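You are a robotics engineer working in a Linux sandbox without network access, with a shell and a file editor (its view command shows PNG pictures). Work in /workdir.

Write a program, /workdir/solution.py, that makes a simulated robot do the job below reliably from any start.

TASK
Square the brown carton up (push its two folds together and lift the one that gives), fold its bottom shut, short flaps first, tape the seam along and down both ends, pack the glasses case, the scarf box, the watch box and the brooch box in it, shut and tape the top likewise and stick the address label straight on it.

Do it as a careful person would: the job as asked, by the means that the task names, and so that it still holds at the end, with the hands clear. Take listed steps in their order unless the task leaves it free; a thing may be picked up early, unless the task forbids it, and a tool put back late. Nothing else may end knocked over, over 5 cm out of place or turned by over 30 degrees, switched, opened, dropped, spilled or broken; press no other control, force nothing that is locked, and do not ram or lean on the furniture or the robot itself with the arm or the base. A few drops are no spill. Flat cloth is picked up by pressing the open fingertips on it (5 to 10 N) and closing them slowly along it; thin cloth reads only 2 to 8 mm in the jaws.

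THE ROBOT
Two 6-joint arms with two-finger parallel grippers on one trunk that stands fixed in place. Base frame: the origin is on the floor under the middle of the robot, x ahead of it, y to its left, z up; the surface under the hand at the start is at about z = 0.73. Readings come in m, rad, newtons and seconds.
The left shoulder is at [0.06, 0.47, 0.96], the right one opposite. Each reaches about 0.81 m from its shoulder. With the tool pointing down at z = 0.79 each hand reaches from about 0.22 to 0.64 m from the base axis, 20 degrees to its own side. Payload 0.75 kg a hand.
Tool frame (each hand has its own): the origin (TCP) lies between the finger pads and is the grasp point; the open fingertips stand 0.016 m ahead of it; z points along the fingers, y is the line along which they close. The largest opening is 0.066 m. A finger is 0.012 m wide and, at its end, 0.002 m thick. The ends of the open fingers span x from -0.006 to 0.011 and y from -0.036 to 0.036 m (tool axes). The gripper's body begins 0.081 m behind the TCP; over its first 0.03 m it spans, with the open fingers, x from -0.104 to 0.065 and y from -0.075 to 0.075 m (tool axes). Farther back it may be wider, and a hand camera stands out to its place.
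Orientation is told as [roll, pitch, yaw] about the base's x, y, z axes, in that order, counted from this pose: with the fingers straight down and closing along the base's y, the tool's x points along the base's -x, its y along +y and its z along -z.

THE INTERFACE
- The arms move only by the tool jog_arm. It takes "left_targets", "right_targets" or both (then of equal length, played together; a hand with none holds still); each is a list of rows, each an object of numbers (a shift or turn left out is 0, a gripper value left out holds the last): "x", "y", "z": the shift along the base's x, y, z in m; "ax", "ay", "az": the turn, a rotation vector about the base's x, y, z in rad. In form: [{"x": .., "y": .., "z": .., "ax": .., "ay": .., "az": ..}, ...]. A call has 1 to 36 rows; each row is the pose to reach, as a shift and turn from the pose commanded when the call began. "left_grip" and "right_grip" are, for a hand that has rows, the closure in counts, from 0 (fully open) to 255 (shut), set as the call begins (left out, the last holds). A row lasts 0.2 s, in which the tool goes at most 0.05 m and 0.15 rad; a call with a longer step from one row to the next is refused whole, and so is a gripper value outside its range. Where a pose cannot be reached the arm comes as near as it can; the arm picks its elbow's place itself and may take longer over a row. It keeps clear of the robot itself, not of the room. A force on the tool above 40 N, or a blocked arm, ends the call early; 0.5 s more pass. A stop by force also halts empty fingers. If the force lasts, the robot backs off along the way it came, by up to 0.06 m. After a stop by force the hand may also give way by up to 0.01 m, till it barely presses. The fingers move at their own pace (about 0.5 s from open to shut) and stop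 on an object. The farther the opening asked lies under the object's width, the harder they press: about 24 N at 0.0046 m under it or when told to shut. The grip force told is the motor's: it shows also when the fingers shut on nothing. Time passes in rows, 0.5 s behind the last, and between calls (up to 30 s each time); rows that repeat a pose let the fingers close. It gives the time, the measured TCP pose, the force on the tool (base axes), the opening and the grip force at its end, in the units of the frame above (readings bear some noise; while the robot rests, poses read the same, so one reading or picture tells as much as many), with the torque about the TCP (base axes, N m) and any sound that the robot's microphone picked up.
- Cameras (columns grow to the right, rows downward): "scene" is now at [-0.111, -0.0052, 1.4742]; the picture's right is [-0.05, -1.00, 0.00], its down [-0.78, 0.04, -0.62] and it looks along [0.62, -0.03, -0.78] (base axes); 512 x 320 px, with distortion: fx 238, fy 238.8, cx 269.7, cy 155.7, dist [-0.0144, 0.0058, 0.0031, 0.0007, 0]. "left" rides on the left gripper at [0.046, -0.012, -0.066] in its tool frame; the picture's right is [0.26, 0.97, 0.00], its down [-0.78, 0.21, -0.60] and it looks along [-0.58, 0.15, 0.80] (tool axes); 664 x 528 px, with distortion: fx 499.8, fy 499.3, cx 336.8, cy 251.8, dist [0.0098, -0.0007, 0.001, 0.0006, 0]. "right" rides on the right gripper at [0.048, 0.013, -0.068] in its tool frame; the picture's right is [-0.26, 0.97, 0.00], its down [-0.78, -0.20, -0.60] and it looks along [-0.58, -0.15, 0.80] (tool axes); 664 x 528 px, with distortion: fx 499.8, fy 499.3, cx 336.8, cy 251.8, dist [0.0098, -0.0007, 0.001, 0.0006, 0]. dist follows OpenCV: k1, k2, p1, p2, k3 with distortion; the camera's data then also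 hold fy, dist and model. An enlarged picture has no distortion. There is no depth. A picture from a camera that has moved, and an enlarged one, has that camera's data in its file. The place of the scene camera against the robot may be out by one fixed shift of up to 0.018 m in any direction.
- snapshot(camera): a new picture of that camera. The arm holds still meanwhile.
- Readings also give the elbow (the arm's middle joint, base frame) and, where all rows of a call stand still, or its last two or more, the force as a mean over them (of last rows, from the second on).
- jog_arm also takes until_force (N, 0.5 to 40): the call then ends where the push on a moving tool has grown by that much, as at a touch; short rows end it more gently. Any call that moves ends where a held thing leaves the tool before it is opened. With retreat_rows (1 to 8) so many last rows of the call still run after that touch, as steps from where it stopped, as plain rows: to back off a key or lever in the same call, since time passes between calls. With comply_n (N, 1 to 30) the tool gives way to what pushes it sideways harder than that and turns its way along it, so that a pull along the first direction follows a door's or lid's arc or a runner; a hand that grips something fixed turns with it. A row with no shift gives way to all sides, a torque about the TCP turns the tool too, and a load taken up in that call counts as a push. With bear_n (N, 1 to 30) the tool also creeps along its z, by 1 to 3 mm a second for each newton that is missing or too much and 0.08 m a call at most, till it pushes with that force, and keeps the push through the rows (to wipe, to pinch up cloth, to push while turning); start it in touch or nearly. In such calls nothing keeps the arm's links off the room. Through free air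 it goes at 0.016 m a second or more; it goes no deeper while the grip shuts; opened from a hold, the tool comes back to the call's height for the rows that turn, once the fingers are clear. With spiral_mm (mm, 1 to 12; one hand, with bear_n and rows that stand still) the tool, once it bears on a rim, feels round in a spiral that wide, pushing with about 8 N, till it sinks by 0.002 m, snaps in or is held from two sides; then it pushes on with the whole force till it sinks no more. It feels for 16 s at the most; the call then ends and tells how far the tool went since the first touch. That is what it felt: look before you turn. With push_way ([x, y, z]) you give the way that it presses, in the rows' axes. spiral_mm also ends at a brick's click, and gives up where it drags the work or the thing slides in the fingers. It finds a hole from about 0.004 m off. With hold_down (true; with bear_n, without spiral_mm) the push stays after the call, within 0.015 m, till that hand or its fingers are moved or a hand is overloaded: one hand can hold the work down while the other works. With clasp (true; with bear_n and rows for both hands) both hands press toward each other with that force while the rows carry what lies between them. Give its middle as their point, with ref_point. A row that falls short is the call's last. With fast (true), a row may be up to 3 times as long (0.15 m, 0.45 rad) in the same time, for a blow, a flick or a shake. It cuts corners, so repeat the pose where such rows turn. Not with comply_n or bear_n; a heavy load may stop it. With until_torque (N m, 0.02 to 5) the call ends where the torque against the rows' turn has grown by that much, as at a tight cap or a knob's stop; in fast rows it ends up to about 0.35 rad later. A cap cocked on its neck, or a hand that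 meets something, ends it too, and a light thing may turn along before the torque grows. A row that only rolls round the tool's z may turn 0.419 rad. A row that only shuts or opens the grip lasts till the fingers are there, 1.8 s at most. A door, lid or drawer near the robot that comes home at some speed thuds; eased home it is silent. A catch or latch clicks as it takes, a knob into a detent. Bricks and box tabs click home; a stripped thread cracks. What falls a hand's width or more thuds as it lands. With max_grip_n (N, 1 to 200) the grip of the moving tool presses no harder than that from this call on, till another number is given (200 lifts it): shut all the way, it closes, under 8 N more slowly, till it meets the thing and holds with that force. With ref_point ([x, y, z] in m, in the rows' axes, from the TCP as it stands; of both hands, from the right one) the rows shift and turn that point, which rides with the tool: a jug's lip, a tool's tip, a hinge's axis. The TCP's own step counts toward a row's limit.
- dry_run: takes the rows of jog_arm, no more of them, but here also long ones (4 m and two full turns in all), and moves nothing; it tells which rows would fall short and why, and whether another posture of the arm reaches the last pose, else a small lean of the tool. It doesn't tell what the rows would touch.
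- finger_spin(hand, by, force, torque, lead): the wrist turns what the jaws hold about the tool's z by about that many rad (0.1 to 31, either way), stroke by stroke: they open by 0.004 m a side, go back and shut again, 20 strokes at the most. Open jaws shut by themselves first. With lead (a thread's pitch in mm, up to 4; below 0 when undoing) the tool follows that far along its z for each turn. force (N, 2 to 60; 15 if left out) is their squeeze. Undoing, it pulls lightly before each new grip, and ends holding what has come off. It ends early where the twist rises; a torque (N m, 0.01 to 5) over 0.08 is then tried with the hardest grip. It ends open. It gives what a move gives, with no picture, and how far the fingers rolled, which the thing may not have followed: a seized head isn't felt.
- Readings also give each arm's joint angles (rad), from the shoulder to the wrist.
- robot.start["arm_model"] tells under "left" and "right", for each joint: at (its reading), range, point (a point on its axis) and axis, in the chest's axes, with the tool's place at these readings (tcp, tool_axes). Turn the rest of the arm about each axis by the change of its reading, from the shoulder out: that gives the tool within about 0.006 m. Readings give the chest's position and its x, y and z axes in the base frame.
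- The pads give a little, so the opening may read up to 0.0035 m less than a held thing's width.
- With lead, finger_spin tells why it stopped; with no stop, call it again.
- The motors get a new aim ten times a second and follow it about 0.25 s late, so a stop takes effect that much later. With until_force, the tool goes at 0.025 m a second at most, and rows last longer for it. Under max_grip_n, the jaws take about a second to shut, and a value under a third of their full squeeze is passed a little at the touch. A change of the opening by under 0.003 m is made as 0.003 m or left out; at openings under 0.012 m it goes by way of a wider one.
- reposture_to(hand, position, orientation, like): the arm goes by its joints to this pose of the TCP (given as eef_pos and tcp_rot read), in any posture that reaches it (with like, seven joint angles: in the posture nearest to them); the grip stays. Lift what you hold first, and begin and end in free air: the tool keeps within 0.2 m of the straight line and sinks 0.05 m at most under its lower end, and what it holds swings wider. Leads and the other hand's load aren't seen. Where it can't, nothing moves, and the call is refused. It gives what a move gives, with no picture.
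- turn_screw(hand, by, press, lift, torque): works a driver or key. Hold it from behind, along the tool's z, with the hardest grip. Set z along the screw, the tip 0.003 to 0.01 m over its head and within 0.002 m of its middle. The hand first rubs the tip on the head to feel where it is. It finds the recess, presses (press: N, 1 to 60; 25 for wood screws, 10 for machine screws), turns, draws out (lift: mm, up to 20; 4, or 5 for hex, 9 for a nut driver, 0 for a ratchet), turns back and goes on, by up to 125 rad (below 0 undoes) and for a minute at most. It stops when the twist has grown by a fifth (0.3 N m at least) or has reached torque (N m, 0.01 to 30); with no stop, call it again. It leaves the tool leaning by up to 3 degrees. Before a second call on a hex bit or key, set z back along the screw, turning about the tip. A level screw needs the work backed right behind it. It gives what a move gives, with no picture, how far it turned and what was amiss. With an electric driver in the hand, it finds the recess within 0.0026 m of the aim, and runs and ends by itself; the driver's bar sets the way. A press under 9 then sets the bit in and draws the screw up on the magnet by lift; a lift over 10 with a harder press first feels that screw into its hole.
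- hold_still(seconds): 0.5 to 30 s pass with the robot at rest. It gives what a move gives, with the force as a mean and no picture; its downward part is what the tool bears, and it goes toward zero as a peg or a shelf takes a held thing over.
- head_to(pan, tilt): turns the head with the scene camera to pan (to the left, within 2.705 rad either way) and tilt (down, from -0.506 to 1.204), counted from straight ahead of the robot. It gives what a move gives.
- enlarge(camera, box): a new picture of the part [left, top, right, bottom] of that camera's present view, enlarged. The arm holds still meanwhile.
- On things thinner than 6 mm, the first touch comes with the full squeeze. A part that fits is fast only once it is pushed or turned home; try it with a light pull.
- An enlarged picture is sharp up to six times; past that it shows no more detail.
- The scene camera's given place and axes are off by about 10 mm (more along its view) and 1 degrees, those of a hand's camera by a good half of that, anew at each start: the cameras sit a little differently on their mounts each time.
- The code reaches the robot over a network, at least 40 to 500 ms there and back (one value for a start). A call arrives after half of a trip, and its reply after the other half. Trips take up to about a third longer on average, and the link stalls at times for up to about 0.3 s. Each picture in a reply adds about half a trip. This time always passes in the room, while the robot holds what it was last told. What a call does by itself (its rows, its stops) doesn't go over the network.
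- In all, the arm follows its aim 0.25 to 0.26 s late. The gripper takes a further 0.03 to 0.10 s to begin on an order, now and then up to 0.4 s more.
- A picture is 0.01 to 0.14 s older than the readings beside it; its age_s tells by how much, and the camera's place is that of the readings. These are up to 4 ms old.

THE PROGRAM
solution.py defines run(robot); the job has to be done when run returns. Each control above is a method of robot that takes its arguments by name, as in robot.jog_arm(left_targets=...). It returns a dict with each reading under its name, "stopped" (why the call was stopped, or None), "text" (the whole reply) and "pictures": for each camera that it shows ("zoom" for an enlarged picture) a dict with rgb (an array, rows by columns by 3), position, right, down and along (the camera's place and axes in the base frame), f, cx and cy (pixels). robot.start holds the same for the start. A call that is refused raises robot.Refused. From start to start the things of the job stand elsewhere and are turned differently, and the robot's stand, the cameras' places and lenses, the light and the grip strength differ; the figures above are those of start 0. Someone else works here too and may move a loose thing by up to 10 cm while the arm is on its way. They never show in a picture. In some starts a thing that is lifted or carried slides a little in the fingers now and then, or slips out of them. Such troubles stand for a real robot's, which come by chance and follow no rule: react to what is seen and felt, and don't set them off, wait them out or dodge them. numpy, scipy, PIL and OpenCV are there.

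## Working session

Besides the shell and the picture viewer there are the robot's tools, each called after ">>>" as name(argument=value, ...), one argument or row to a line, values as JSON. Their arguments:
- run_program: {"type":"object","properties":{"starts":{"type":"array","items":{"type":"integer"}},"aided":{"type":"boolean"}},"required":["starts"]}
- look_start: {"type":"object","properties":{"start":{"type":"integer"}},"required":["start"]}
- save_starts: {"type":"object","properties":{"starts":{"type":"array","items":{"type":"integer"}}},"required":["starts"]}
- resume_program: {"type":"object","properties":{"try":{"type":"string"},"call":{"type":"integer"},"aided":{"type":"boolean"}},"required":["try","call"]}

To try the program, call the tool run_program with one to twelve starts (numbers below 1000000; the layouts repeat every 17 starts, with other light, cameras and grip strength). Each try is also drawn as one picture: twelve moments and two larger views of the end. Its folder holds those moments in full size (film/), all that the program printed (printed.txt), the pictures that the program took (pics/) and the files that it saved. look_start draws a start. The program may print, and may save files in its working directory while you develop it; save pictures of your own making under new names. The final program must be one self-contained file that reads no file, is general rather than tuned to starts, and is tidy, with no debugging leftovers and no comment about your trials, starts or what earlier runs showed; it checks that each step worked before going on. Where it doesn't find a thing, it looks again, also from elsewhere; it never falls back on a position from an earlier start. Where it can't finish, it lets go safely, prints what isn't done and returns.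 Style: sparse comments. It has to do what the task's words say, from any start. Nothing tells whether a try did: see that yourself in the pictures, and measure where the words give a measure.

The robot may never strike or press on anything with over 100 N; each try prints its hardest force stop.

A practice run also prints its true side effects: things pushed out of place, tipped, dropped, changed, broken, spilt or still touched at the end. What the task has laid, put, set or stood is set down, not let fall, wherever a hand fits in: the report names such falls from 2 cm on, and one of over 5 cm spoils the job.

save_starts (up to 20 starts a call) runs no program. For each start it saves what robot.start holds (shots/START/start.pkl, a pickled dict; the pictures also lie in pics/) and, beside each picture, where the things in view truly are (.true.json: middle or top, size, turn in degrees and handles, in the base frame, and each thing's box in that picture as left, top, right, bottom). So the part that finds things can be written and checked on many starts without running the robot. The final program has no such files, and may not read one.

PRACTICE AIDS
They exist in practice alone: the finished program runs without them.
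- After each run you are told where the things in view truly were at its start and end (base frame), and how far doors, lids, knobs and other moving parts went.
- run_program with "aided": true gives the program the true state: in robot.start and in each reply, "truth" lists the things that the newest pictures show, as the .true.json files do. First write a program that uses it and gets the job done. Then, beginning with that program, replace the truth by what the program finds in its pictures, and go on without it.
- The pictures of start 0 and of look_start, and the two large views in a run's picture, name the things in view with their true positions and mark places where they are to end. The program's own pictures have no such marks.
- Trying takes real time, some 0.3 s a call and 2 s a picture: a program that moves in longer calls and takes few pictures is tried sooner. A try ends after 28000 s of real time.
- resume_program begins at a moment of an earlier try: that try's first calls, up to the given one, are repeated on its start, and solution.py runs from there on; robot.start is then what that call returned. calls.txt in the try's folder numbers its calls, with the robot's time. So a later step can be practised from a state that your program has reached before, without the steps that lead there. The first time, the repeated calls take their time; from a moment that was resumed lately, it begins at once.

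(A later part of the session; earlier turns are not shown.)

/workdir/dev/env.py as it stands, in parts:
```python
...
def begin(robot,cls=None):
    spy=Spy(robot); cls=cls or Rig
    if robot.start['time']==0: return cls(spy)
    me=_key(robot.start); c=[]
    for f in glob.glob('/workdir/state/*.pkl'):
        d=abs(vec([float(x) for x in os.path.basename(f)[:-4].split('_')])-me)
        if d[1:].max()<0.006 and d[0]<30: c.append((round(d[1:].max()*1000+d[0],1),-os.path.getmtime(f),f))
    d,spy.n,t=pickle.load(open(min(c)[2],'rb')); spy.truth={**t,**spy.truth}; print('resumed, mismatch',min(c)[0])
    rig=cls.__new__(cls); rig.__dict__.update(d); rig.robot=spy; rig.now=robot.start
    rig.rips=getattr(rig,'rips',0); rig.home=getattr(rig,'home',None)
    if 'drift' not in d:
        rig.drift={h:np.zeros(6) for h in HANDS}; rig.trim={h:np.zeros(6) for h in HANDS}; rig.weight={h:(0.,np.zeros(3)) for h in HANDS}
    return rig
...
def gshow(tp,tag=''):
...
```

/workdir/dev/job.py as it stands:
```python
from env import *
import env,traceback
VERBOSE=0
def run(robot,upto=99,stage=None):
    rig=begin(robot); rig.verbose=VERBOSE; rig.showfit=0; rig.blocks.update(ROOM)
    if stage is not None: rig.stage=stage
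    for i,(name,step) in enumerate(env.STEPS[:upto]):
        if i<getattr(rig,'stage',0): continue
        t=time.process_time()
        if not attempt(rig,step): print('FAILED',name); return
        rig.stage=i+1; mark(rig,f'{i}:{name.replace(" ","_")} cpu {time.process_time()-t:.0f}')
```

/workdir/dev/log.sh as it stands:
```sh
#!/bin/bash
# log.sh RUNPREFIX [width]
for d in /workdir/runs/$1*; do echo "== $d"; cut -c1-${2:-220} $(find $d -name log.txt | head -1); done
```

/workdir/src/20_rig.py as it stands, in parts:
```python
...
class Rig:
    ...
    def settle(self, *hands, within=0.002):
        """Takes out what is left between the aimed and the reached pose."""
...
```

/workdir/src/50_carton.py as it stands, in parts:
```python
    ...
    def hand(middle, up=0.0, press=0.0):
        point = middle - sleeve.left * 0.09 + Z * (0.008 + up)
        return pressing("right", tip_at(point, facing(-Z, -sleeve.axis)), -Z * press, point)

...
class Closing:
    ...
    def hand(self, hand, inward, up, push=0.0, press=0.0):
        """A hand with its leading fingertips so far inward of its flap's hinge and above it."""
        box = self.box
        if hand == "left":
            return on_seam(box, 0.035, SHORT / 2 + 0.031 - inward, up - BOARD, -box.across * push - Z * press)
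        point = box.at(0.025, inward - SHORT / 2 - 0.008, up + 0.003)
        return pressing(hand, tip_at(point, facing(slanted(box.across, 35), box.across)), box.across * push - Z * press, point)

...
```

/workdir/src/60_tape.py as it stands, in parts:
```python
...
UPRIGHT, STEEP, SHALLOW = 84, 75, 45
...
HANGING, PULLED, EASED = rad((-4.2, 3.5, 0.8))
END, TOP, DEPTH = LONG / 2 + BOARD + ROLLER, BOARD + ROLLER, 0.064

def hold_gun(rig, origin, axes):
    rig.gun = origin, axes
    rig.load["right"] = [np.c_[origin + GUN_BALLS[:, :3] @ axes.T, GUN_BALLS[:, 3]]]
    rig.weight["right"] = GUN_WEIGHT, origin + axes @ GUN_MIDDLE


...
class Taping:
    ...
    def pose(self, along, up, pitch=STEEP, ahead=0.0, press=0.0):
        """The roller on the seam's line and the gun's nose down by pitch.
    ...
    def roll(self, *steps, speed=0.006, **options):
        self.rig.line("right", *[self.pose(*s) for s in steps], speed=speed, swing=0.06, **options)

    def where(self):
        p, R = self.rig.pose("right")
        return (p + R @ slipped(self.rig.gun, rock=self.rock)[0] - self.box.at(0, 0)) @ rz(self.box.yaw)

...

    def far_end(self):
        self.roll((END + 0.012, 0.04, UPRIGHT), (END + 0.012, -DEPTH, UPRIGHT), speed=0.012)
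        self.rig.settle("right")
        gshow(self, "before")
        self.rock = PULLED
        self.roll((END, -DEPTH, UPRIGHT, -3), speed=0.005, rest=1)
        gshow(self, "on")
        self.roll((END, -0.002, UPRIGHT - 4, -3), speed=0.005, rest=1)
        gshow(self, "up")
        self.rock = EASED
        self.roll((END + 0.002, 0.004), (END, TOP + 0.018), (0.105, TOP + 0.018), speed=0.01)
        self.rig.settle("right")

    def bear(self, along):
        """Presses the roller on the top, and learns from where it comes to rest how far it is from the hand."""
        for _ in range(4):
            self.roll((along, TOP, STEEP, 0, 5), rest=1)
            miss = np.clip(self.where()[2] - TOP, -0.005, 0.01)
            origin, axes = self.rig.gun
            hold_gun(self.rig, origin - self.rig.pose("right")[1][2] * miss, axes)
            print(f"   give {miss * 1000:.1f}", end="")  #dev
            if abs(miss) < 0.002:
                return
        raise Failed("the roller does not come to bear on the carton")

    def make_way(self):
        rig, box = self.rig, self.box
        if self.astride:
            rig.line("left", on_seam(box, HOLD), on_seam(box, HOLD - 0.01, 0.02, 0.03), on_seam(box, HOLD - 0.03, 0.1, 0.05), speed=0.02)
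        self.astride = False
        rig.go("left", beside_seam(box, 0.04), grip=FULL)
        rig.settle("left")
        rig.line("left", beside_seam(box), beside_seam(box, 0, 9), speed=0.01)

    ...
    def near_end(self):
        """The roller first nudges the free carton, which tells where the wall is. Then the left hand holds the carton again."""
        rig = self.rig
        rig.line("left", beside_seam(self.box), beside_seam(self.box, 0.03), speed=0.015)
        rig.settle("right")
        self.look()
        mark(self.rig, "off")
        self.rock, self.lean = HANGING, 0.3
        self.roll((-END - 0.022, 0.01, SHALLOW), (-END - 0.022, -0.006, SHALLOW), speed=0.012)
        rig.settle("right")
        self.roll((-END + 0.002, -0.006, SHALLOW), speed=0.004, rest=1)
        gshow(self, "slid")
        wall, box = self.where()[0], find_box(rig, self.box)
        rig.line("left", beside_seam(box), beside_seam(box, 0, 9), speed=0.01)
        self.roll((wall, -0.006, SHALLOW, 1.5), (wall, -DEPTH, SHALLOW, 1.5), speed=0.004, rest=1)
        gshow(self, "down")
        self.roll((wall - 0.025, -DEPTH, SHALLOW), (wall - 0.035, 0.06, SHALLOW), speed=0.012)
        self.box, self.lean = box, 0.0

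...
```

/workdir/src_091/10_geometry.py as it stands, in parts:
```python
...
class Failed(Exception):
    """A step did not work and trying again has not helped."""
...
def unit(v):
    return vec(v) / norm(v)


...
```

```bash
cd /workdir && dev/log.sh 103 200 | tail -50;  dev/log.sh 102 200 | head -40
```

```text
== /workdir/runs/103_start0
CRASH Traceback (most recent call last):
  File "solution.py", line 7, in run
    step.run(robot)
    ~~~~~~~~^^^^^^^
  File "/workdir/dev/step.py", line 3, in run
    rig=begin(robot); rig.verbose=0; rig.showfit=0
  File "/workdir/dev/env.py", line 37, in begin
    d,spy.n,t=pickle.load(open(min(c)[2],'rb')); spy.truth={**t,**spy.truth}; print('resumed, mismatch',min(c)[0])
                               ~~~^^^
ValueError: min() iterable argument is empty

== /workdir/runs/102_start0
resumed, mismatch 0.1
MARK gun call 170 t=310.4
   hold [-7.9 -5.1] 12.7 match 0.94 0.64
   before n [151  -1 -61] rock -4.2 TRUE [156  -2 -58] tw -4.7 droop -1.1 roll 0 tilt 90 box [ 412 -167]
   on n [132   5 -58] rock 3.5 TRUE [139   1 -55] tw 3.3 droop -1.6 roll 0 tilt 89 box [ 412 -167]
   up n [125   6   7] rock 3.5 TRUE [129   3   9] tw 2.6 droop -1.7 roll 0 tilt 90 box [ 412 -167]
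   [188]>> heard: rip
   give -4.9   give 0.2   hold [-0.  -2.3] -0.0 match 0.91 0.53
    n [105  -8  17] rock 0.8 TRUE [115  -8  16] tw 1.8 droop -0.5 roll 0 tilt 88 box [ 412 -167]
   [195]>> heard: rip
   give 0.9   hold [-0.   0.7] 0.1 match 0.95 0.51
    n [81 -4 16] rock 0.8 TRUE [88 -6 16] tw 0.7 droop -0.9 roll 0 tilt 90 box [ 412 -167]
   [200]>> heard: rip
   give -0.7   hold [-0.   0.2] 0.1 match 0.94 0.36
    n [34 -7 16] rock 0.8 TRUE [40 -9 15] tw 0.3 droop -0.7 roll 0 tilt 90 box [ 412 -167]
   [209]>> heard: rip
   [213]>> heard: rip
   give -0.4   hold [-0. -0.] 0.1 match 0.96 0.36
    n [-15  -6  16] rock 0.8 TRUE [-9 -8 15] tw 0.4 droop 0.2 roll 0 tilt 90 box [ 412 -167]
   [220]>> heard: rip, rip
   give 0.5   hold [-0.  -0.3] 0.1 match 0.94 0.26
    n [-69  -8  16] rock 0.8 TRUE [-63 -11  15] tw 0.2 droop -0.1 roll 0 tilt 90 box [ 412 -167]
   [229]>> heard: rip
   hold [-0.   0.4] 0.1 match 0.96 0.23
    n [-150    1   14] rock 0.8 TRUE [-145   -4   14] tw -0.2 droop 0.1 roll 0 tilt 91 box [ 412 -167]
MARK off call 235 t=396.3
   slid n [-136    2   -6] rock -4.2 TRUE [-135   -4   -3] tw -4.0 droop 0.9 roll 4 tilt 77 box [ 420 -171]
   down n [-133    1  -60] rock -4.2 TRUE [-135   -5  -57] tw -4.3 droop 0.9 roll 4 tilt 78 box [ 420 -171]
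   [247]>> heard: snap
   cells [-1. -1. -1.]
   cells [1. 1. 1. 1. 1. 1. 1. 1. 1. 1.]
   cells [-1. -1. -1.]
MARK gun call 269 t=464.6
   hold [-5.4 -1.3] 1.3 match 0.97 0.65
   before n [148   1 -63] rock -4.2 TRUE [159   3 -60] tw -3.6 droop -0.3 roll 0 tilt 90 box [ 421 -170]
   on n [130   6 -59] rock 3.5 TRUE [140   9 -59] tw 4.1 droop 0.2 roll 0 tilt 90 box [ 421 -170]
   [282]>> heard: rip, rip
   up n [126   5   2] rock 3.5 TRUE [137   9   5] tw 4.4 droop 0.2 roll 0 tilt 90 box [ 421 -170]
   [287]>> heard: snap
```

```bash
cd /workdir && cat dev/vis.py | head -60; ls runs/102_start0 runs/102_start0/pics | head -40; sed -n 168,192p runs/102_start0/calls.txt | cut -c1-150
```

```text
import sys; sys.path.insert(0,'/workdir/dev')
from env import *
import env
def data(k): return pickle.load(open(f'/workdir/data/{k}.pkl','rb'))
def sheet(ims,cols,w,path='/workdir/v/a.png'):
    ims=[cv2.resize(i,(w,int(i.shape[0]*w/i.shape[1])),interpolation=cv2.INTER_AREA) for i in ims]
    ims=[i if i.ndim==3 else np.dstack([i]*3) for i in ims]
    h=max(i.shape[0] for i in ims); out=np.zeros((h*-(-len(ims)//cols),w*cols,3),np.uint8)
    for n,i in enumerate(ims): out[n//cols*h:n//cols*h+i.shape[0],n%cols*w:n%cols*w+w]=i
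    cv2.imwrite(path,out[...,::-1])
import json
def saved(run,mark=0):
    """rig as saved at the n-th mark of a run (following resumes is up to the caller)"""
    d=sorted(glob.glob(f'/workdir/runs/{run}*'))[0]; L=[l for l in open((glob.glob(d+'/**/log.txt',recursive=True)+[d+'/printed.txt'])[0]) if l.startswith('MARK')][mark]; t=float(L.split('t=')[1])
    k=int(d.split('start')[1])
    f=sorted(glob.glob(f'/workdir/state/{t}_*.pkl'),key=os.path.getmtime)[-1]
    r=Rig.__new__(Rig); r.__dict__.update(pickle.load(open(f,'rb'))[0]); return r
def pic(rig,run,name):
    d=sorted(glob.glob(f'/workdir/runs/{run}*'))[0]; j=json.load(open(f'{d}/pics/{name}.json')); j['rgb']=cv2.imread(f'{d}/pics/{name}.png')[...,::-1]
    if 'position' not in j: print(j.keys())
    c=name.split('_')[1]; return rig.corrected('scene' if c=='zoom' else c,j)
def overlay(view,found,parts):
    im=view.rgb.copy(); cv2.drawContours(im,cv2.findContours(outline(view,parts),cv2.RETR_LIST,cv2.CHAIN_APPROX_NONE)[0],-1,(0,255,0),1)
    e=np.dstack([np.uint8(127+127*found)]*3); cv2.drawContours(e,cv2.findContours(outline(view,parts),cv2.RETR_LIST,cv2.CHAIN_APPROX_NONE)[0],-1,(0,255,0),1); return [im,e]
def marks(run):
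    d=sorted(glob.glob(f'/workdir/runs/{run}*'))[0]
    return [(l.split()[1],int(l.split('call ')[1].split()[0])) for l in open(d+'/log.txt') if l.startswith('MARK')]
def zoom_before(run,call,back=0):
    """name of the last enlarged picture up to that call (whole runs only)"""
    d=sorted(glob.glob(f'/workdir/runs/{run}*'))[0]
    n=sum(1 for l in open(d+'/calls.txt') if 'enlarge' in l and int(l.split()[0])<=call)
    return os.path.basename(sorted(glob.glob(d+'/pics/*zoom.png'),key=lambda f:int(os.path.basename(f).split('_')[0]))[n-1-back])[:-4]
runs/102_start0:
calls.txt
film
film.png
log.txt
pics
printed.txt
solution.py
walls.png

runs/102_start0/pics:
206_zoom.json
206_zoom.png
208_zoom.json
208_zoom.png
209_zoom.json
209_zoom.png
215_zoom.json
215_zoom.png
217_zoom.json
217_zoom.png
219_zoom.json
219_zoom.png
225_zoom.json
225_zoom.png
226_zoom.json
226_zoom.png
227_zoom.json
227_zoom.png
233_zoom.json
233_zoom.png
234_zoom.json
234_zoom.png
235_zoom.json
235_zoom.png
238_zoom.json
238_zoom.png
239_zoom.json
239_zoom.png
240_zoom.json
168 307.7 s enlarge
169 308.9 s hold_still
170 310.4 s hold_still
171 313.1 s jog_arm
172 313.3 s enlarge
173 316.1 s jog_arm
174 316.2 s enlarge
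175 316.8 s enlarge
176 321.1 s jog_arm
177 322.2 s jog_arm
178 323.3 s jog_arm
179 324.3 s jog_arm
180 324.5 s enlarge
181 326.6 s jog_arm
182 326.8 s enlarge
183 330.4 s jog_arm
184 330.6 s enlarge
185 333.8 s jog_arm
186 334.8 s jog_arm
187 335.9 s jog_arm
188 338.0 s jog_arm
189 339.1 s jog_arm
190 339.2 s enlarge
191 339.8 s enlarge
192 340.2 s enlarge
```

```bash
cd /workdir && ls runs/102_start0/pics/*zoom.png | xargs -n1 basename | sort -n | tr '\n' ' ' | cut -c1-900; cat dev/mont.py
```

```text
206_zoom.png 208_zoom.png 209_zoom.png 215_zoom.png 217_zoom.png 219_zoom.png 225_zoom.png 226_zoom.png 227_zoom.png 233_zoom.png 234_zoom.png 235_zoom.png 238_zoom.png 239_zoom.png 240_zoom.png 252_zoom.png 253_zoom.png 254_zoom.png 260_zoom.png 261_zoom.png 262_zoom.png 270_zoom.png 271_zoom.png 272_zoom.png 280_zoom.png 281_zoom.png 284_zoom.png 293_zoom.png 296_zoom.png 297_zoom.png 300_zoom.png 302_zoom.png 314_zoom.png 316_zoom.png 317_zoom.png 321_zoom.png 323_zoom.png 325_zoom.png 336_zoom.png 337_zoom.png 338_zoom.png 343_zoom.png 344_zoom.png 348_zoom.png 357_zoom.png 360_zoom.png 361_zoom.png 363_zoom.png 365_zoom.png 377_zoom.png 379_zoom.png 380_zoom.png 388_zoom.png 389_zoom.png 390_zoom.png 396_zoom.png 397_zoom.png 400_zoom.png 409_zoom.png 412_zoom.png 413_zoom.png 415_zoom.png 427_zoom.png 429_zoom.png 430_zoom.png 437_zoom.png 438_zoom.png 439_zoom.png 444_zoom.png 445
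import sys,glob,os
from PIL import Image,ImageDraw
# usage: mont.py run cols width pat... 
run=sorted(glob.glob('/workdir/runs/*'))[-1] if sys.argv[1]=='-' else sorted(glob.glob(f'/workdir/runs/{sys.argv[1]}*'))[0]
cols=int(sys.argv[2]);w=int(sys.argv[3]);fs=[]
for p in sys.argv[4:]: fs+=sorted(f for f in glob.glob(f'{run}/{p}') if f.endswith(('png','jpg')))
ims=[Image.open(f).convert('RGB') for f in fs]
ims=[i.resize((w,int(i.height*w/i.width)),Image.LANCZOS) for i in ims]
rows=[ims[i:i+cols] for i in range(0,len(ims),cols)]
W=Image.new('RGB',(w*min(cols,len(ims)),sum(max(i.height for i in r) for r in rows)));y=0;k=0
for r in rows:
    for j,i in enumerate(r):
        ImageDraw.Draw(i).text((3,3),os.path.basename(fs[k])[:-4],fill=(0,255,255));W.paste(i,(j*w,y));k+=1
    y+=max(i.height for i in r)
W.save('/workdir/v/a.png');print(run,len(fs),W.size)
```

```bash
cd /workdir && python dev/mont.py 102 3 560 pics/215_zoom.png pics/217_zoom.png pics/219_zoom.png pics/321_zoom.png pics/323_zoom.png pics/325_zoom.png
```

```text
/workdir/runs/102_start0 6 (1680, 700)
```

View /workdir/v/a.png

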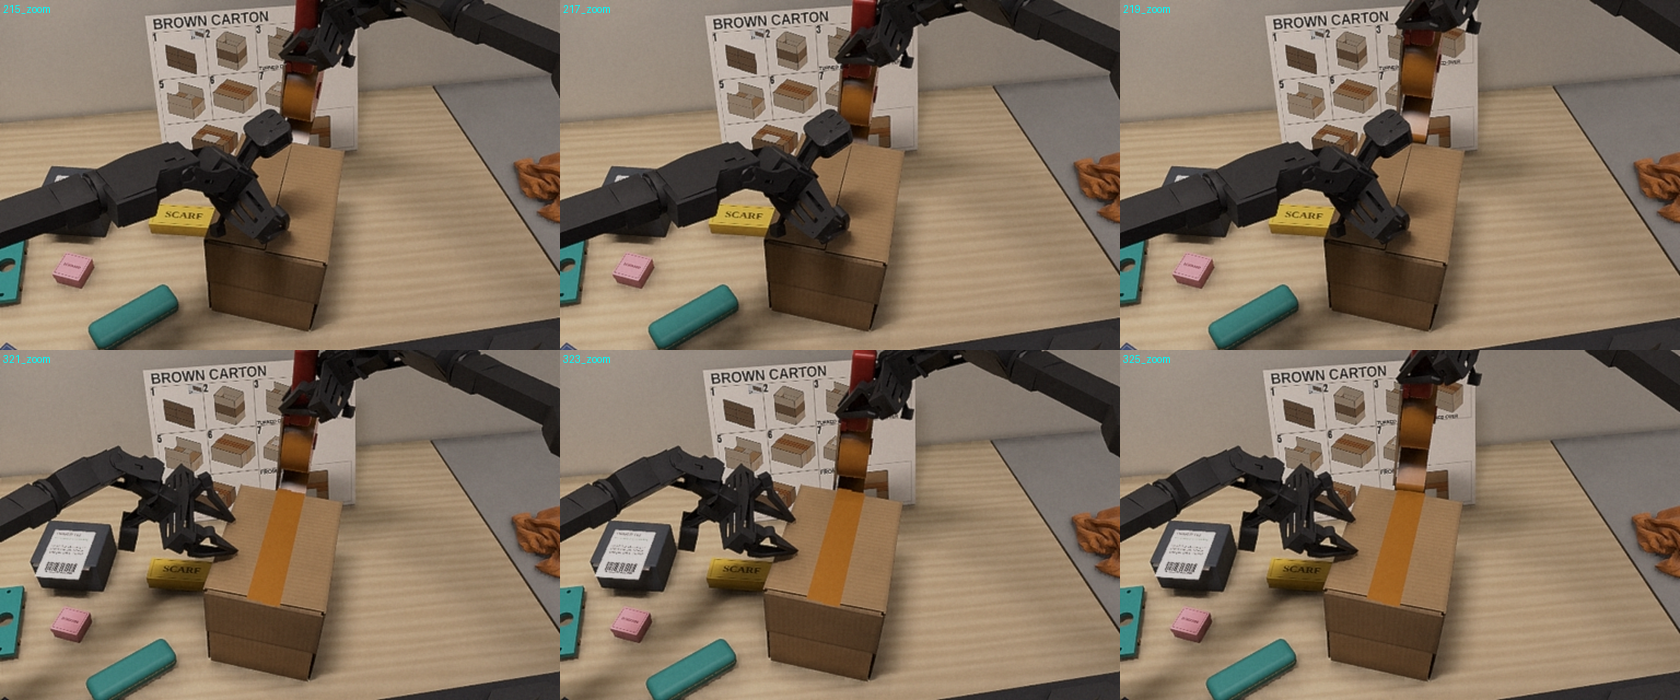

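```bash
cd /workdir && python - <<'E'
s=open('src/60_tape.py').read()
a=s.index("    def far_end(self):"); b=s.index("    def make_way(self):")
s=s[:a]+'''    def far_end(self):
        self.roll((END + 0.014, 0.04, UPRIGHT), (END + 0.014, -DEPTH, UPRIGHT), speed=0.012)
        self.rig.settle("right")
        gshow(self, "before")
        self.rock = PULLED
        self.bear(END, -DEPTH, UPRIGHT, -3, 0)
        gshow(self, "on")
        self.roll((END, -0.004, UPRIGHT - 4, -3), speed=0.005, rest=1)
        gshow(self, "up")
        self.rock = EASED
        self.roll((END + 0.004, 0.002), (END, TOP + 0.018), (0.105, TOP + 0.018), speed=0.01)
        self.rig.settle("right")

    def bear(self, along, up=TOP, pitch=STEEP, ahead=0, press=5):
        """Presses the roller on the carton, and learns from where it comes to rest how far it is from the hand."""
        out = unit((-ahead, 0, press))
        for _ in range(5):
            self.roll((along, up, pitch, ahead, press), rest=1)
            miss = np.clip((self.where() - (along, 0, up)) @ out, -0.005, 0.01)
            origin, axes = self.rig.gun
            hold_gun(self.rig, origin - rz(self.box.yaw) @ out @ self.rig.pose("right")[1] * miss, axes)
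            print(f"   give {miss * 1000:.1f}", end="")  #dev
            if abs(miss) < 0.002:
                return
        raise Failed("the roller does not come to bear on the carton")

'''+s[b:]
s=s.replace("self.rock, self.lean = HANGING, 0.3","self.rock, self.lean = HANGING, LEAN")
s=s.replace("(wall, -0.006, SHALLOW, 1.5), (wall, -DEPTH, SHALLOW, 1.5)","(wall, -0.006, SHALLOW, NEAR), (wall, -DEPTH, SHALLOW, NEAR)")
s=s.replace("END, TOP, DEPTH =","LEAN, NEAR = 0.15, 1.5\nEND, TOP, DEPTH =")
open('src/60_tape.py','w').write(s)
E
sed -i 's/if d\[1:\].max()<0.006 and/if d[1:].max()<0.02 and/' dev/env.py
cat > dev/step.py <<'E'
import job,env,random
def run(robot):
    random.seed(str(robot.start['left_eef_pos']))
    env.UPRIGHT=random.choice((84,88)); env.LEAN=random.choice((0.08,0.16)); env.NEAR=random.choice((1.5,2.2))
    print('VARIANT',env.UPRIGHT,env.LEAN,env.NEAR)
    job.run(robot)
E
```

```text
(no output)
```

>>> run_program(
  starts=[0,1,2,3,4,5,6,7,8,9,10,11],
  aided=true,
)

```text
start 0: the program ran to its end; ended at 2025 s after 1142 calls; force stops 1, the hardest at 46 N; side effects: none; picture: runs/104_start0/film.png
truly, at the start (base frame, m): brown carton middle [0.343, -0.168, 0.732], turned -78.0 degrees; glasses case middle [0.329, 0.08, 0.748], turned -64.0 degrees; brown carton inside top [0.299, -0.177, 0.818], turned -78.0 degrees; scarf box middle [0.525, -0.018, 0.745], turned -105.0 degrees; watch box middle [0.261, 0.271, 0.75], turned 139.0 degrees; brooch box middle [0.442, 0.182, 0.744], turned 65.0 degrees; address label middle [0.556, 0.183, 0.805], turned -104.0 degrees; brown carton back top flap middle [0.47, -0.315, 0.742], turned to 0.0 degrees (shut 90.0, open 0.0); brown carton back wall middle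 [0.378, -0.334, 0.742], turned to 178.0 degrees (shut 90.0, open 0.0); brown carton front top flap middle [0.435, -0.148, 0.732], turned to 0.0 degrees (shut 90.0, open 0.0); brown carton left top flap middle [0.424, -0.115, 0.739], turned to 0.0 degrees (shut 90.0, open 0.0); brown carton left wall middle [0.336, -0.134, 0.739], turned to 2.0 degrees (shut 90.0, open 0.0); brown carton back bottom flap middle [0.286, -0.353, 0.742], turned to 0.0 degrees (shut 90.0, open 0.0); red tape gun middle [0.486, -0.506, 0.759], turned 17.0 degrees; brown carton front bottom flap middle [0.251, -0.187, 0.732], turned to 0.0 degrees (shut 90.0, open 0.0); brown carton left bottom flap middle [0.248, -0.152, 0.739], turned to 0.0 degrees (shut 90.0, open 0.0)
truly, at the end (base frame, m): brown carton middle [0.369, -0.252, 0.782], turned 155.0 degrees; glasses case middle [0.39, -0.121, 0.755], turned 156.0 degrees; scarf box middle [0.354, -0.189, 0.752], turned -25.0 degrees; watch box middle [0.461, -0.246, 0.757], turned 165.0 degrees; brooch box middle [0.499, -0.177, 0.751], turned 154.0 degrees; address label middle [0.42, -0.137, 0.835], turned -114.0 degrees; battery pack middle [0.292, 0.49, 0.753], turned -86.0 degrees; side rail middle [0.467, 0.512, 0.747], turned -90.0 degrees; side rail middle [0.467, 0.462, 0.747], turned -90.0 degrees; purple turntable middle [0.282, 0.655, 0.739], turned -90.0 degrees; light bar middle [0.467, 0.411, 0.752], turned 0.0 degrees; bar rest middle [0.467, 0.4, 0.736], turned -90.0 degrees; light bar middle [0.467, 0.359, 0.752], turned 0.0 degrees; orange t-shirt middle [0.49, -0.809, 0.76], its own corners (two of the hem, then the upper outer ends) [[0.504, -0.843, 0.737], [0.507, -0.816, 0.731], [0.575, -0.751, 0.731], [0.389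, -0.837, 0.731]], the middle of its top edge [0.472, -0.765, 0.732], 21% lying open; red tape gun middle [0.501, -0.506, 0.759], turned 18.0 degrees; phone bridge middle [0.467, 0.295, 0.747], turned -90.0 degrees
truly, parts that move: brown carton back top flap turns from 90 (shut) to 0 (open) degrees: 0 at the start, -81.7 to 90.3 on the way, 90.2 at the end; brown carton back wall turns from 90 (shut) to 0 (open) degrees: 178 at the start, 45 to 178 on the way, 89.2 at the end; brown carton front top flap turns from 90 (shut) to 0 (open) degrees: 0 at the start, -81.4 to 90.3 on the way, 89.6 at the end; brown carton left top flap turns from 90 (shut) to 0 (open) degrees: 0 at the start, 0 to 122.3 on the way, 89.9 at the end; brown carton left wall turns from 90 (shut) to 0 (open) degrees: 2 at the start, 2 to 135 on the way, 90.8 at the end; brown carton back bottom flap turns from 90 (shut) to 0 (open) degrees: 0 at the start, -1.8 to 90.5 on the way, 90 at the end; brown carton front bottom flap turns from 90 (shut) to 0 (open) degrees: 0 at the start, -1.5 to 90.4 on the way, 90 at the end; brown carton left bottom flap turns from 90 (shut) to 0 (open) degrees: 0 at the start, 0 to 147.5 on the way, 89.7 at the end
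MARK 12:stick_the_label_on cpu 3 call 1142 t=2025.3
label 0.9899841 [-4.706  2.257  0.   ] 0.0062756128419885655

start 1: the program ran to its end; ended at 859 s after 408 calls; force stops 0; side effects: none; picture: runs/104_start1/film.png
truly, at the start (base frame, m): brown carton middle [0.437, -0.145, 0.732], turned -90.0 degrees; glasses case middle [0.403, 0.105, 0.748], turned -89.0 degrees; brown carton inside top [0.392, -0.145, 0.818], turned -90.0 degrees; scarf box middle [0.487, 0.105, 0.745], turned -92.0 degrees; watch box middle [0.303, 0.233, 0.75], turned -132.0 degrees; brooch box middle [0.282, 0.145, 0.744], turned -100.0 degrees; address label middle [0.6, 0.115, 0.805], turned -90.0 degrees; brown carton back bottom flap middle [0.343, -0.315, 0.742], turned to 0.0 degrees (shut 90.0, open 0.0); brown carton back wall middle [0.437, -0.315, 0.742], turned to 178.0 degrees (shut 90.0, open 0.0); brown carton front bottom flap middle [0.343, -0.145, 0.732], turned to 0.0 degrees (shut 90.0, open 0.0); brown carton left bottom flap middle [0.347, -0.11, 0.739], turned to 0.0 degrees (shut 90.0, open 0.0); brown carton left wall middle [0.437, -0.11, 0.739], turned to 2.0 degrees (shut 90.0, open 0.0); brown carton back top flap middle [0.531, -0.315, 0.742], turned to 0.0 degrees (shut 90.0, open 0.0); brown carton front top flap middle [0.531, -0.145, 0.732], turned to 0.0 degrees (shut 90.0, open 0.0); brown carton left top flap middle [0.527, -0.11, 0.739], turned to 0.0 degrees (shut 90.0, open 0.0); red tape gun middle [0.451, -0.566, 0.759], turned 10.0 degrees
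truly, at the end (base frame, m): brown carton middle [0.431, -0.279, 0.866], turned -25.0 degrees; glasses case middle [0.403, 0.105, 0.748], turned -89.0 degrees; brown carton inside top [0.467, -0.2, 0.911], turned -25.0 degrees; scarf box middle [0.487, 0.105, 0.745], turned -92.0 degrees; watch box middle [0.303, 0.233, 0.75], turned -132.0 degrees; brooch box middle [0.282, 0.145, 0.744], turned -100.0 degrees; address label middle [0.6, 0.115, 0.805], turned -90.0 degrees; battery pack middle [0.342, 0.49, 0.753], turned -86.0 degrees; purple turntable middle [0.332, 0.655, 0.739], turned -90.0 degrees; red tape gun middle [0.456, -0.564, 0.759], turned 9.0 degrees; side rail middle [0.517, 0.512, 0.747], turned -90.0 degrees; side rail middle [0.517, 0.462, 0.747], turned -90.0 degrees; light bar middle [0.517, 0.411, 0.752], turned 0.0 degrees; bar rest middle [0.517, 0.4, 0.736], turned -90.0 degrees; light bar middle [0.517, 0.359, 0.752], turned 0.0 degrees; orange t-shirt middle [0.54, -0.809, 0.76], its own corners (two of the hem, then the upper outer ends) [[0.554, -0.843, 0.737], [0.557, -0.816, 0.731], [0.625, -0.751, 0.731], [0.439, -0.837, 0.731]], the middle of its top edge [0.522, -0.765, 0.732], 21% lying open
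truly, parts that move: brown carton back bottom flap turns from 90 (shut) to 0 (open) degrees: 0 at the start, -1.5 to 90.4 on the way, 90.3 at the end; brown carton back wall turns from 90 (shut) to 0 (open) degrees: 178 at the start, 45 to 178 on the way, 90.3 at the end; brown carton front bottom flap turns from 90 (shut) to 0 (open) degrees: 0 at the start, -1.3 to 90.3 on the way, 89.6 at the end; brown carton left bottom flap turns from 90 (shut) to 0 (open) degrees: 0 at the start, 0 to 147.7 on the way, 90.3 at the end; brown carton left wall turns from 90 (shut) to 0 (open) degrees: 2 at the start, 2 to 135 on the way, 89.7 at the end; brown carton back top flap turns from 90 (shut) to 0 (open) degrees: 0 at the start, -1.1 to 1.1 on the way, 0.1 at the end; brown carton front top flap turns from 90 (shut) to 0 (open) degrees: 0 at the start, 0 to 2.4 on the way, 0.5 at the end; brown carton left top flap turns from 90 (shut) to 0 (open) degrees: 0 at the start, 0 to 0 on the way, 0 at the end
MARK 5:shut_and_tape_the_bottom cpu 16 call 378 t=815.0
FAILED turn it upright

start 2: the program ran to its end; ended at 351 s after 176 calls; force stops 0; side effects: none; picture: runs/104_start2/film.png
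truly, at the start (base frame, m): brown carton middle [0.438, -0.085, 0.732], turned -83.0 degrees; glasses case middle [0.472, 0.186, 0.748], turned -87.0 degrees; brown carton inside top [0.393, -0.09, 0.818], turned -83.0 degrees; scarf box middle [0.594, 0.141, 0.745], turned 84.0 degrees; watch box middle [0.358, 0.124, 0.75], turned -149.0 degrees; brooch box middle [0.435, 0.317, 0.744], turned -166.0 degrees; address label middle [0.686, 0.183, 0.805], turned -101.0 degrees; brown carton left bottom flap middle [0.344, -0.061, 0.739], turned to 0.0 degrees (shut 90.0, open 0.0); brown carton front bottom flap middle [0.344, -0.096, 0.732], turned to 0.0 degrees (shut 90.0, open 0.0); brown carton left wall middle [0.434, -0.05, 0.739], turned to 2.0 degrees (shut 90.0, open 0.0); brown carton back bottom flap middle [0.365, -0.265, 0.742], turned to 0.0 degrees (shut 90.0, open 0.0); brown carton left top flap middle [0.523, -0.039, 0.739], turned to 0.0 degrees (shut 90.0, open 0.0); brown carton back wall middle [0.458, -0.254, 0.742], turned to 178.0 degrees (shut 90.0, open 0.0); brown carton front top flap middle [0.531, -0.074, 0.732], turned to 0.0 degrees (shut 90.0, open 0.0); phone bridge middle [0.567, 0.345, 0.747], turned -90.0 degrees
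truly, at the end (base frame, m): brown carton middle [0.438, -0.085, 0.732], turned -83.0 degrees; glasses case middle [0.472, 0.186, 0.748], turned -87.0 degrees; brown carton inside top [0.393, -0.09, 0.818], turned -83.0 degrees; scarf box middle [0.594, 0.141, 0.745], turned 84.0 degrees; watch box middle [0.358, 0.124, 0.75], turned -149.0 degrees; brooch box middle [0.435, 0.317, 0.744], turned -166.0 degrees; address label middle [0.686, 0.183, 0.805], turned -101.0 degrees; battery pack middle [0.392, 0.54, 0.753], turned -86.0 degrees; purple turntable middle [0.382, 0.705, 0.739], turned -90.0 degrees; side rail middle [0.567, 0.512, 0.747], turned -90.0 degrees; light bar middle [0.567, 0.461, 0.752], turned 0.0 degrees; side rail middle [0.567, 0.562, 0.747], turned -90.0 degrees; light bar middle [0.567, 0.409, 0.752], turned 0.0 degrees; bar rest middle [0.567, 0.45, 0.736], turned -90.0 degrees; phone bridge middle [0.567, 0.345, 0.747], turned -90.0 degrees; orange t-shirt middle [0.59, -0.759, 0.76], its own corners (two of the hem, then the upper outer ends) [[0.604, -0.793, 0.737], [0.607, -0.766, 0.731], [0.675, -0.701, 0.731], [0.489, -0.787, 0.731]], the middle of its top edge [0.572, -0.715, 0.732], 21% lying open
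truly, parts that move: brown carton left bottom flap turns from 90 (shut) to 0 (open) degrees: 0 at the start, 0 to 0 on the way, 0 at the end; brown carton front bottom flap turns from 90 (shut) to 0 (open) degrees: 0 at the start, 0 to 0 on the way, 0 at the end; brown carton left wall turns from 90 (shut) to 0 (open) degrees: 2 at the start, 2 to 2 on the way, 2 at the end; brown carton back bottom flap turns from 90 (shut) to 0 (open) degrees: 0 at the start, 0 to 0 on the way, 0 at the end; brown carton left top flap turns from 90 (shut) to 0 (open) degrees: 0 at the start, 0 to 0 on the way, 0 at the end; brown carton back wall turns from 90 (shut) to 0 (open) degrees: 178 at the start, 178 to 178 on the way, 178 at the end; brown carton front top flap turns from 90 (shut) to 0 (open) degrees: 0 at the start, 0 to 0 on the way, 0 at the end; brown carton back top flap turns from 90 (shut) to 0 (open) degrees: 0 at the start, 0 to 0 on the way, 0 at the end
FAILED find the things

start 3: the program ran to its end; ended at 1421 s after 696 calls; force stops 1, the hardest at 40 N; side effects: none; picture: runs/104_start3/film.png
truly, at the start (base frame, m): brown carton middle [0.487, -0.145, 0.732], turned -90.0 degrees; glasses case middle [0.453, 0.105, 0.748], turned -89.0 degrees; brown carton inside top [0.442, -0.145, 0.818], turned -90.0 degrees; scarf box middle [0.537, 0.105, 0.745], turned -92.0 degrees; watch box middle [0.367, 0.055, 0.75], turned -88.0 degrees; brooch box middle [0.39, 0.233, 0.744], turned 113.0 degrees; address label middle [0.65, 0.115, 0.805], turned -90.0 degrees; brown carton front bottom flap middle [0.393, -0.145, 0.732], turned to 0.0 degrees (shut 90.0, open 0.0); brown carton back bottom flap middle [0.393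, -0.315, 0.742], turned to 0.0 degrees (shut 90.0, open 0.0); brown carton left bottom flap middle [0.397, -0.11, 0.739], turned to 0.0 degrees (shut 90.0, open 0.0); brown carton back wall middle [0.487, -0.315, 0.742], turned to 178.0 degrees (shut 90.0, open 0.0); brown carton left wall middle [0.487, -0.11, 0.739], turned to 2.0 degrees (shut 90.0, open 0.0); phone bridge middle [0.567, 0.295, 0.747], turned -90.0 degrees; light bar middle [0.567, 0.359, 0.752], turned 0.0 degrees; brown carton front top flap middle [0.581, -0.145, 0.732], turned to 0.0 degrees (shut 90.0, open 0.0); brown carton left top flap middle [0.577, -0.11, 0.739], turned to 0.0 degrees (shut 90.0, open 0.0)
truly, at the end (base frame, m): brown carton middle [0.464, -0.307, 0.866], turned -43.0 degrees; glasses case middle [0.453, 0.105, 0.748], turned -89.0 degrees; brown carton inside top [0.523, -0.243, 0.911], turned -43.0 degrees; scarf box middle [0.537, 0.105, 0.745], turned -92.0 degrees; watch box middle [0.367, 0.055, 0.75], turned -88.0 degrees; brooch box middle [0.39, 0.233, 0.744], turned 113.0 degrees; address label middle [0.65, 0.115, 0.805], turned -90.0 degrees; battery pack middle [0.392, 0.49, 0.753], turned -86.0 degrees; purple turntable middle [0.382, 0.655, 0.739], turned -90.0 degrees; side rail middle [0.567, 0.512, 0.747], turned -90.0 degrees; side rail middle [0.567, 0.462, 0.747], turned -90.0 degrees; light bar middle [0.567, 0.411, 0.752], turned 0.0 degrees; bar rest middle [0.567, 0.4, 0.736], turned -90.0 degrees; light bar middle [0.567, 0.359, 0.752], turned 0.0 degrees; orange t-shirt middle [0.59, -0.809, 0.76], its own corners (two of the hem, then the upper outer ends) [[0.603, -0.843, 0.737], [0.607, -0.816, 0.731], [0.675, -0.751, 0.731], [0.489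, -0.837, 0.731]], the middle of its top edge [0.572, -0.765, 0.732], 21% lying open; phone bridge middle [0.567, 0.295, 0.747], turned -90.0 degrees
truly, parts that move: brown carton front bottom flap turns from 90 (shut) to 0 (open) degrees: 0 at the start, -0.4 to 90.3 on the way, 89.3 at the end; brown carton back bottom flap turns from 90 (shut) to 0 (open) degrees: 0 at the start, -0.5 to 90.3 on the way, 90.2 at the end; brown carton left bottom flap turns from 90 (shut) to 0 (open) degrees: 0 at the start, 0 to 147.8 on the way, 89.9 at the end; brown carton back wall turns from 90 (shut) to 0 (open) degrees: 178 at the start, 45 to 178 on the way, 87.9 at the end; brown carton left wall turns from 90 (shut) to 0 (open) degrees: 2 at the start, 2 to 135 on the way, 92.1 at the end; brown carton front top flap turns from 90 (shut) to 0 (open) degrees: 0 at the start, 0 to 5.8 on the way, 1.5 at the end; brown carton left top flap turns from 90 (shut) to 0 (open) degrees: 0 at the start, 0 to 0 on the way, 0 at the end; brown carton right bottom flap turns from 90 (shut) to 0 (open) degrees: -0 at the start, -0 to 148.3 on the way, 89.9 at the end
MARK gun call 677 t=1375.0
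FAILED shut and tape the bottom

start 4: the program ran to its end; ended at 1740 s after 997 calls; force stops 0; side effects: none; picture: runs/104_start4/film.png
truly, at the start (base frame, m): brown carton middle [0.379, -0.094, 0.732], turned -95.0 degrees; glasses case middle [0.4, 0.134, 0.748], turned -91.0 degrees; brown carton inside top [0.335, -0.09, 0.818], turned -95.0 degrees; scarf box middle [0.497, 0.223, 0.745], turned 97.0 degrees; watch box middle [0.313, 0.092, 0.75], turned -47.0 degrees; brooch box middle [0.367, 0.29, 0.744], turned 105.0 degrees; address label middle [0.609, 0.095, 0.805], turned -60.0 degrees; brown carton front bottom flap middle [0.286, -0.085, 0.732], turned to 0.0 degrees (shut 90.0, open 0.0); brown carton left bottom flap middle [0.293, -0.051, 0.739], turned to 0.0 degrees (shut 90.0, open 0.0); brown carton left wall middle [0.382, -0.059, 0.739], turned to 2.0 degrees (shut 90.0, open 0.0); brown carton back bottom flap middle [0.269, -0.255, 0.742], turned to 0.0 degrees (shut 90.0, open 0.0); brown carton back wall middle [0.363, -0.264, 0.742], turned to 178.0 degrees (shut 90.0, open 0.0); phone bridge middle [0.517, 0.345, 0.747], turned -90.0 degrees; brown carton front top flap middle [0.472, -0.103, 0.732], turned to 0.0 degrees (shut 90.0, open 0.0); brown carton left top flap middle [0.472, -0.068, 0.739], turned to 0.0 degrees (shut 90.0, open 0.0); brown carton back top flap middle [0.456, -0.272, 0.742], turned to 0.0 degrees (shut 90.0, open 0.0)
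truly, at the end (base frame, m): brown carton middle [0.378, -0.257, 0.782], turned 151.0 degrees; scarf box middle [0.367, -0.196, 0.752], turned -28.0 degrees; address label middle [0.609, 0.095, 0.805], turned -60.0 degrees; battery pack middle [0.342, 0.54, 0.753], turned -86.0 degrees; side rail middle [0.517, 0.512, 0.747], turned -90.0 degrees; light bar middle [0.517, 0.461, 0.752], turned 0.0 degrees; side rail middle [0.517, 0.562, 0.747], turned -90.0 degrees; purple turntable middle [0.332, 0.705, 0.739], turned -90.0 degrees; light bar middle [0.517, 0.409, 0.752], turned 0.0 degrees; bar rest middle [0.517, 0.45, 0.736], turned -90.0 degrees; phone bridge middle [0.517, 0.345, 0.747], turned -90.0 degrees; orange t-shirt middle [0.54, -0.759, 0.76], its own corners (two of the hem, then the upper outer ends) [[0.553, -0.793, 0.737], [0.557, -0.766, 0.731], [0.625, -0.701, 0.731], [0.439, -0.787, 0.731]], the middle of its top edge [0.522, -0.715, 0.732], 21% lying open; red tape gun middle [0.577, -0.468, 0.779], turned 20.0 degrees
truly, parts that move: brown carton front bottom flap turns from 90 (shut) to 0 (open) degrees: 0 at the start, -1.5 to 90.3 on the way, 90 at the end; brown carton left bottom flap turns from 90 (shut) to 0 (open) degrees: 0 at the start, 0 to 146.3 on the way, 89.7 at the end; brown carton left wall turns from 90 (shut) to 0 (open) degrees: 2 at the start, 2 to 135 on the way, 88.6 at the end; brown carton back bottom flap turns from 90 (shut) to 0 (open) degrees: 0 at the start, -1.5 to 90.3 on the way, 90 at the end; brown carton back wall turns from 90 (shut) to 0 (open) degrees: 178 at the start, 45 to 178 on the way, 91.4 at the end; brown carton front top flap turns from 90 (shut) to 0 (open) degrees: 0 at the start,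 -82.1 to 90.3 on the way, 89.4 at the end; brown carton left top flap turns from 90 (shut) to 0 (open) degrees: 0 at the start, 0 to 125.6 on the way, 90 at the end; brown carton back top flap turns from 90 (shut) to 0 (open) degrees: 0 at the start, -81.6 to 90.3 on the way, 90.3 at the end
MARK gun call 904 t=1582.7
FAILED shut and tape the top

start 5: the program ran to its end; ended at 1191 s after 693 calls; force stops 0; side effects: none; picture: runs/104_start5/film.png
truly, at the start (base frame, m): brown carton middle [0.487, -0.145, 0.732], turned -90.0 degrees; glasses case middle [0.453, 0.105, 0.748], turned -89.0 degrees; brown carton inside top [0.442, -0.145, 0.818], turned -90.0 degrees; scarf box middle [0.537, 0.105, 0.745], turned -92.0 degrees; watch box middle [0.367, 0.055, 0.75], turned -88.0 degrees; brooch box middle [0.369, 0.221, 0.744], turned -39.0 degrees; address label middle [0.65, 0.115, 0.805], turned -90.0 degrees; brown carton front bottom flap middle [0.393, -0.145, 0.732], turned to 0.0 degrees (shut 90.0, open 0.0); brown carton left bottom flap middle [0.397, -0.11, 0.739], turned to 0.0 degrees (shut 90.0, open 0.0); brown carton left wall middle [0.487, -0.11, 0.739], turned to 2.0 degrees (shut 90.0, open 0.0); brown carton back bottom flap middle [0.393, -0.315, 0.742], turned to 0.0 degrees (shut 90.0, open 0.0); brown carton back wall middle [0.487, -0.315, 0.742], turned to 178.0 degrees (shut 90.0, open 0.0); brown carton left top flap middle [0.577, -0.11, 0.739], turned to 0.0 degrees (shut 90.0, open 0.0); brown carton front top flap middle [0.581, -0.145, 0.732], turned to 0.0 degrees (shut 90.0, open 0.0); brown carton back top flap middle [0.581, -0.315, 0.742], turned to 0.0 degrees (shut 90.0, open 0.0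); phone bridge middle [0.567, 0.295, 0.747], turned -90.0 degrees
truly, at the end (base frame, m): brown carton middle [0.44, -0.315, 0.866], turned -37.0 degrees; glasses case middle [0.449, 0.106, 0.748], turned -93.0 degrees; brown carton inside top [0.491, -0.246, 0.911], turned -37.0 degrees; scarf box middle [0.537, 0.105, 0.745], turned -92.0 degrees; watch box middle [0.367, 0.056, 0.75], turned -88.0 degrees; brooch box middle [0.369, 0.221, 0.744], turned -39.0 degrees; address label middle [0.65, 0.115, 0.805], turned -90.0 degrees; battery pack middle [0.392, 0.49, 0.753], turned -86.0 degrees; purple turntable middle [0.382, 0.655, 0.739], turned -90.0 degrees; red tape gun middle [0.498, -0.568, 0.759], turned 9.0 degrees; side rail middle [0.567, 0.512, 0.747], turned -90.0 degrees; side rail middle [0.567, 0.462, 0.747], turned -90.0 degrees; light bar middle [0.567, 0.411, 0.752], turned 0.0 degrees; bar rest middle [0.567, 0.4, 0.736], turned -90.0 degrees; light bar middle [0.567, 0.359, 0.752], turned 0.0 degrees; brown carton front bottom flap middle [0.465, -0.281, 0.918], turned to 89.3 degrees (shut 90.0, open 0.0)
truly, parts that move: brown carton front bottom flap turns from 90 (shut) to 0 (open) degrees: 0 at the start, -0.8 to 90.3 on the way, 89.3 at the end; brown carton left bottom flap turns from 90 (shut) to 0 (open) degrees: 0 at the start, 0 to 148.2 on the way, 89.9 at the end; brown carton left wall turns from 90 (shut) to 0 (open) degrees: 2 at the start, 2 to 135 on the way, 92 at the end; brown carton back bottom flap turns from 90 (shut) to 0 (open) degrees: 0 at the start, -1 to 90.3 on the way, 90.2 at the end; brown carton back wall turns from 90 (shut) to 0 (open) degrees: 178 at the start, 45 to 178 on the way, 88 at the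 end; brown carton left top flap turns from 90 (shut) to 0 (open) degrees: 0 at the start, 0 to 0 on the way, 0 at the end; brown carton front top flap turns from 90 (shut) to 0 (open) degrees: 0 at the start, 0 to 7.2 on the way, 1.4 at the end; brown carton back top flap turns from 90 (shut) to 0 (open) degrees: 0 at the start, -3.4 to 2.3 on the way, -1.2 at the end
MARK 5:shut_and_tape_the_bottom cpu 31 call 663 t=1156.7
FAILED turn it upright

start 6: the program ran to its end; ended at 1497 s after 701 calls; force stops 0; side effects: none; picture: runs/104_start6/film.png
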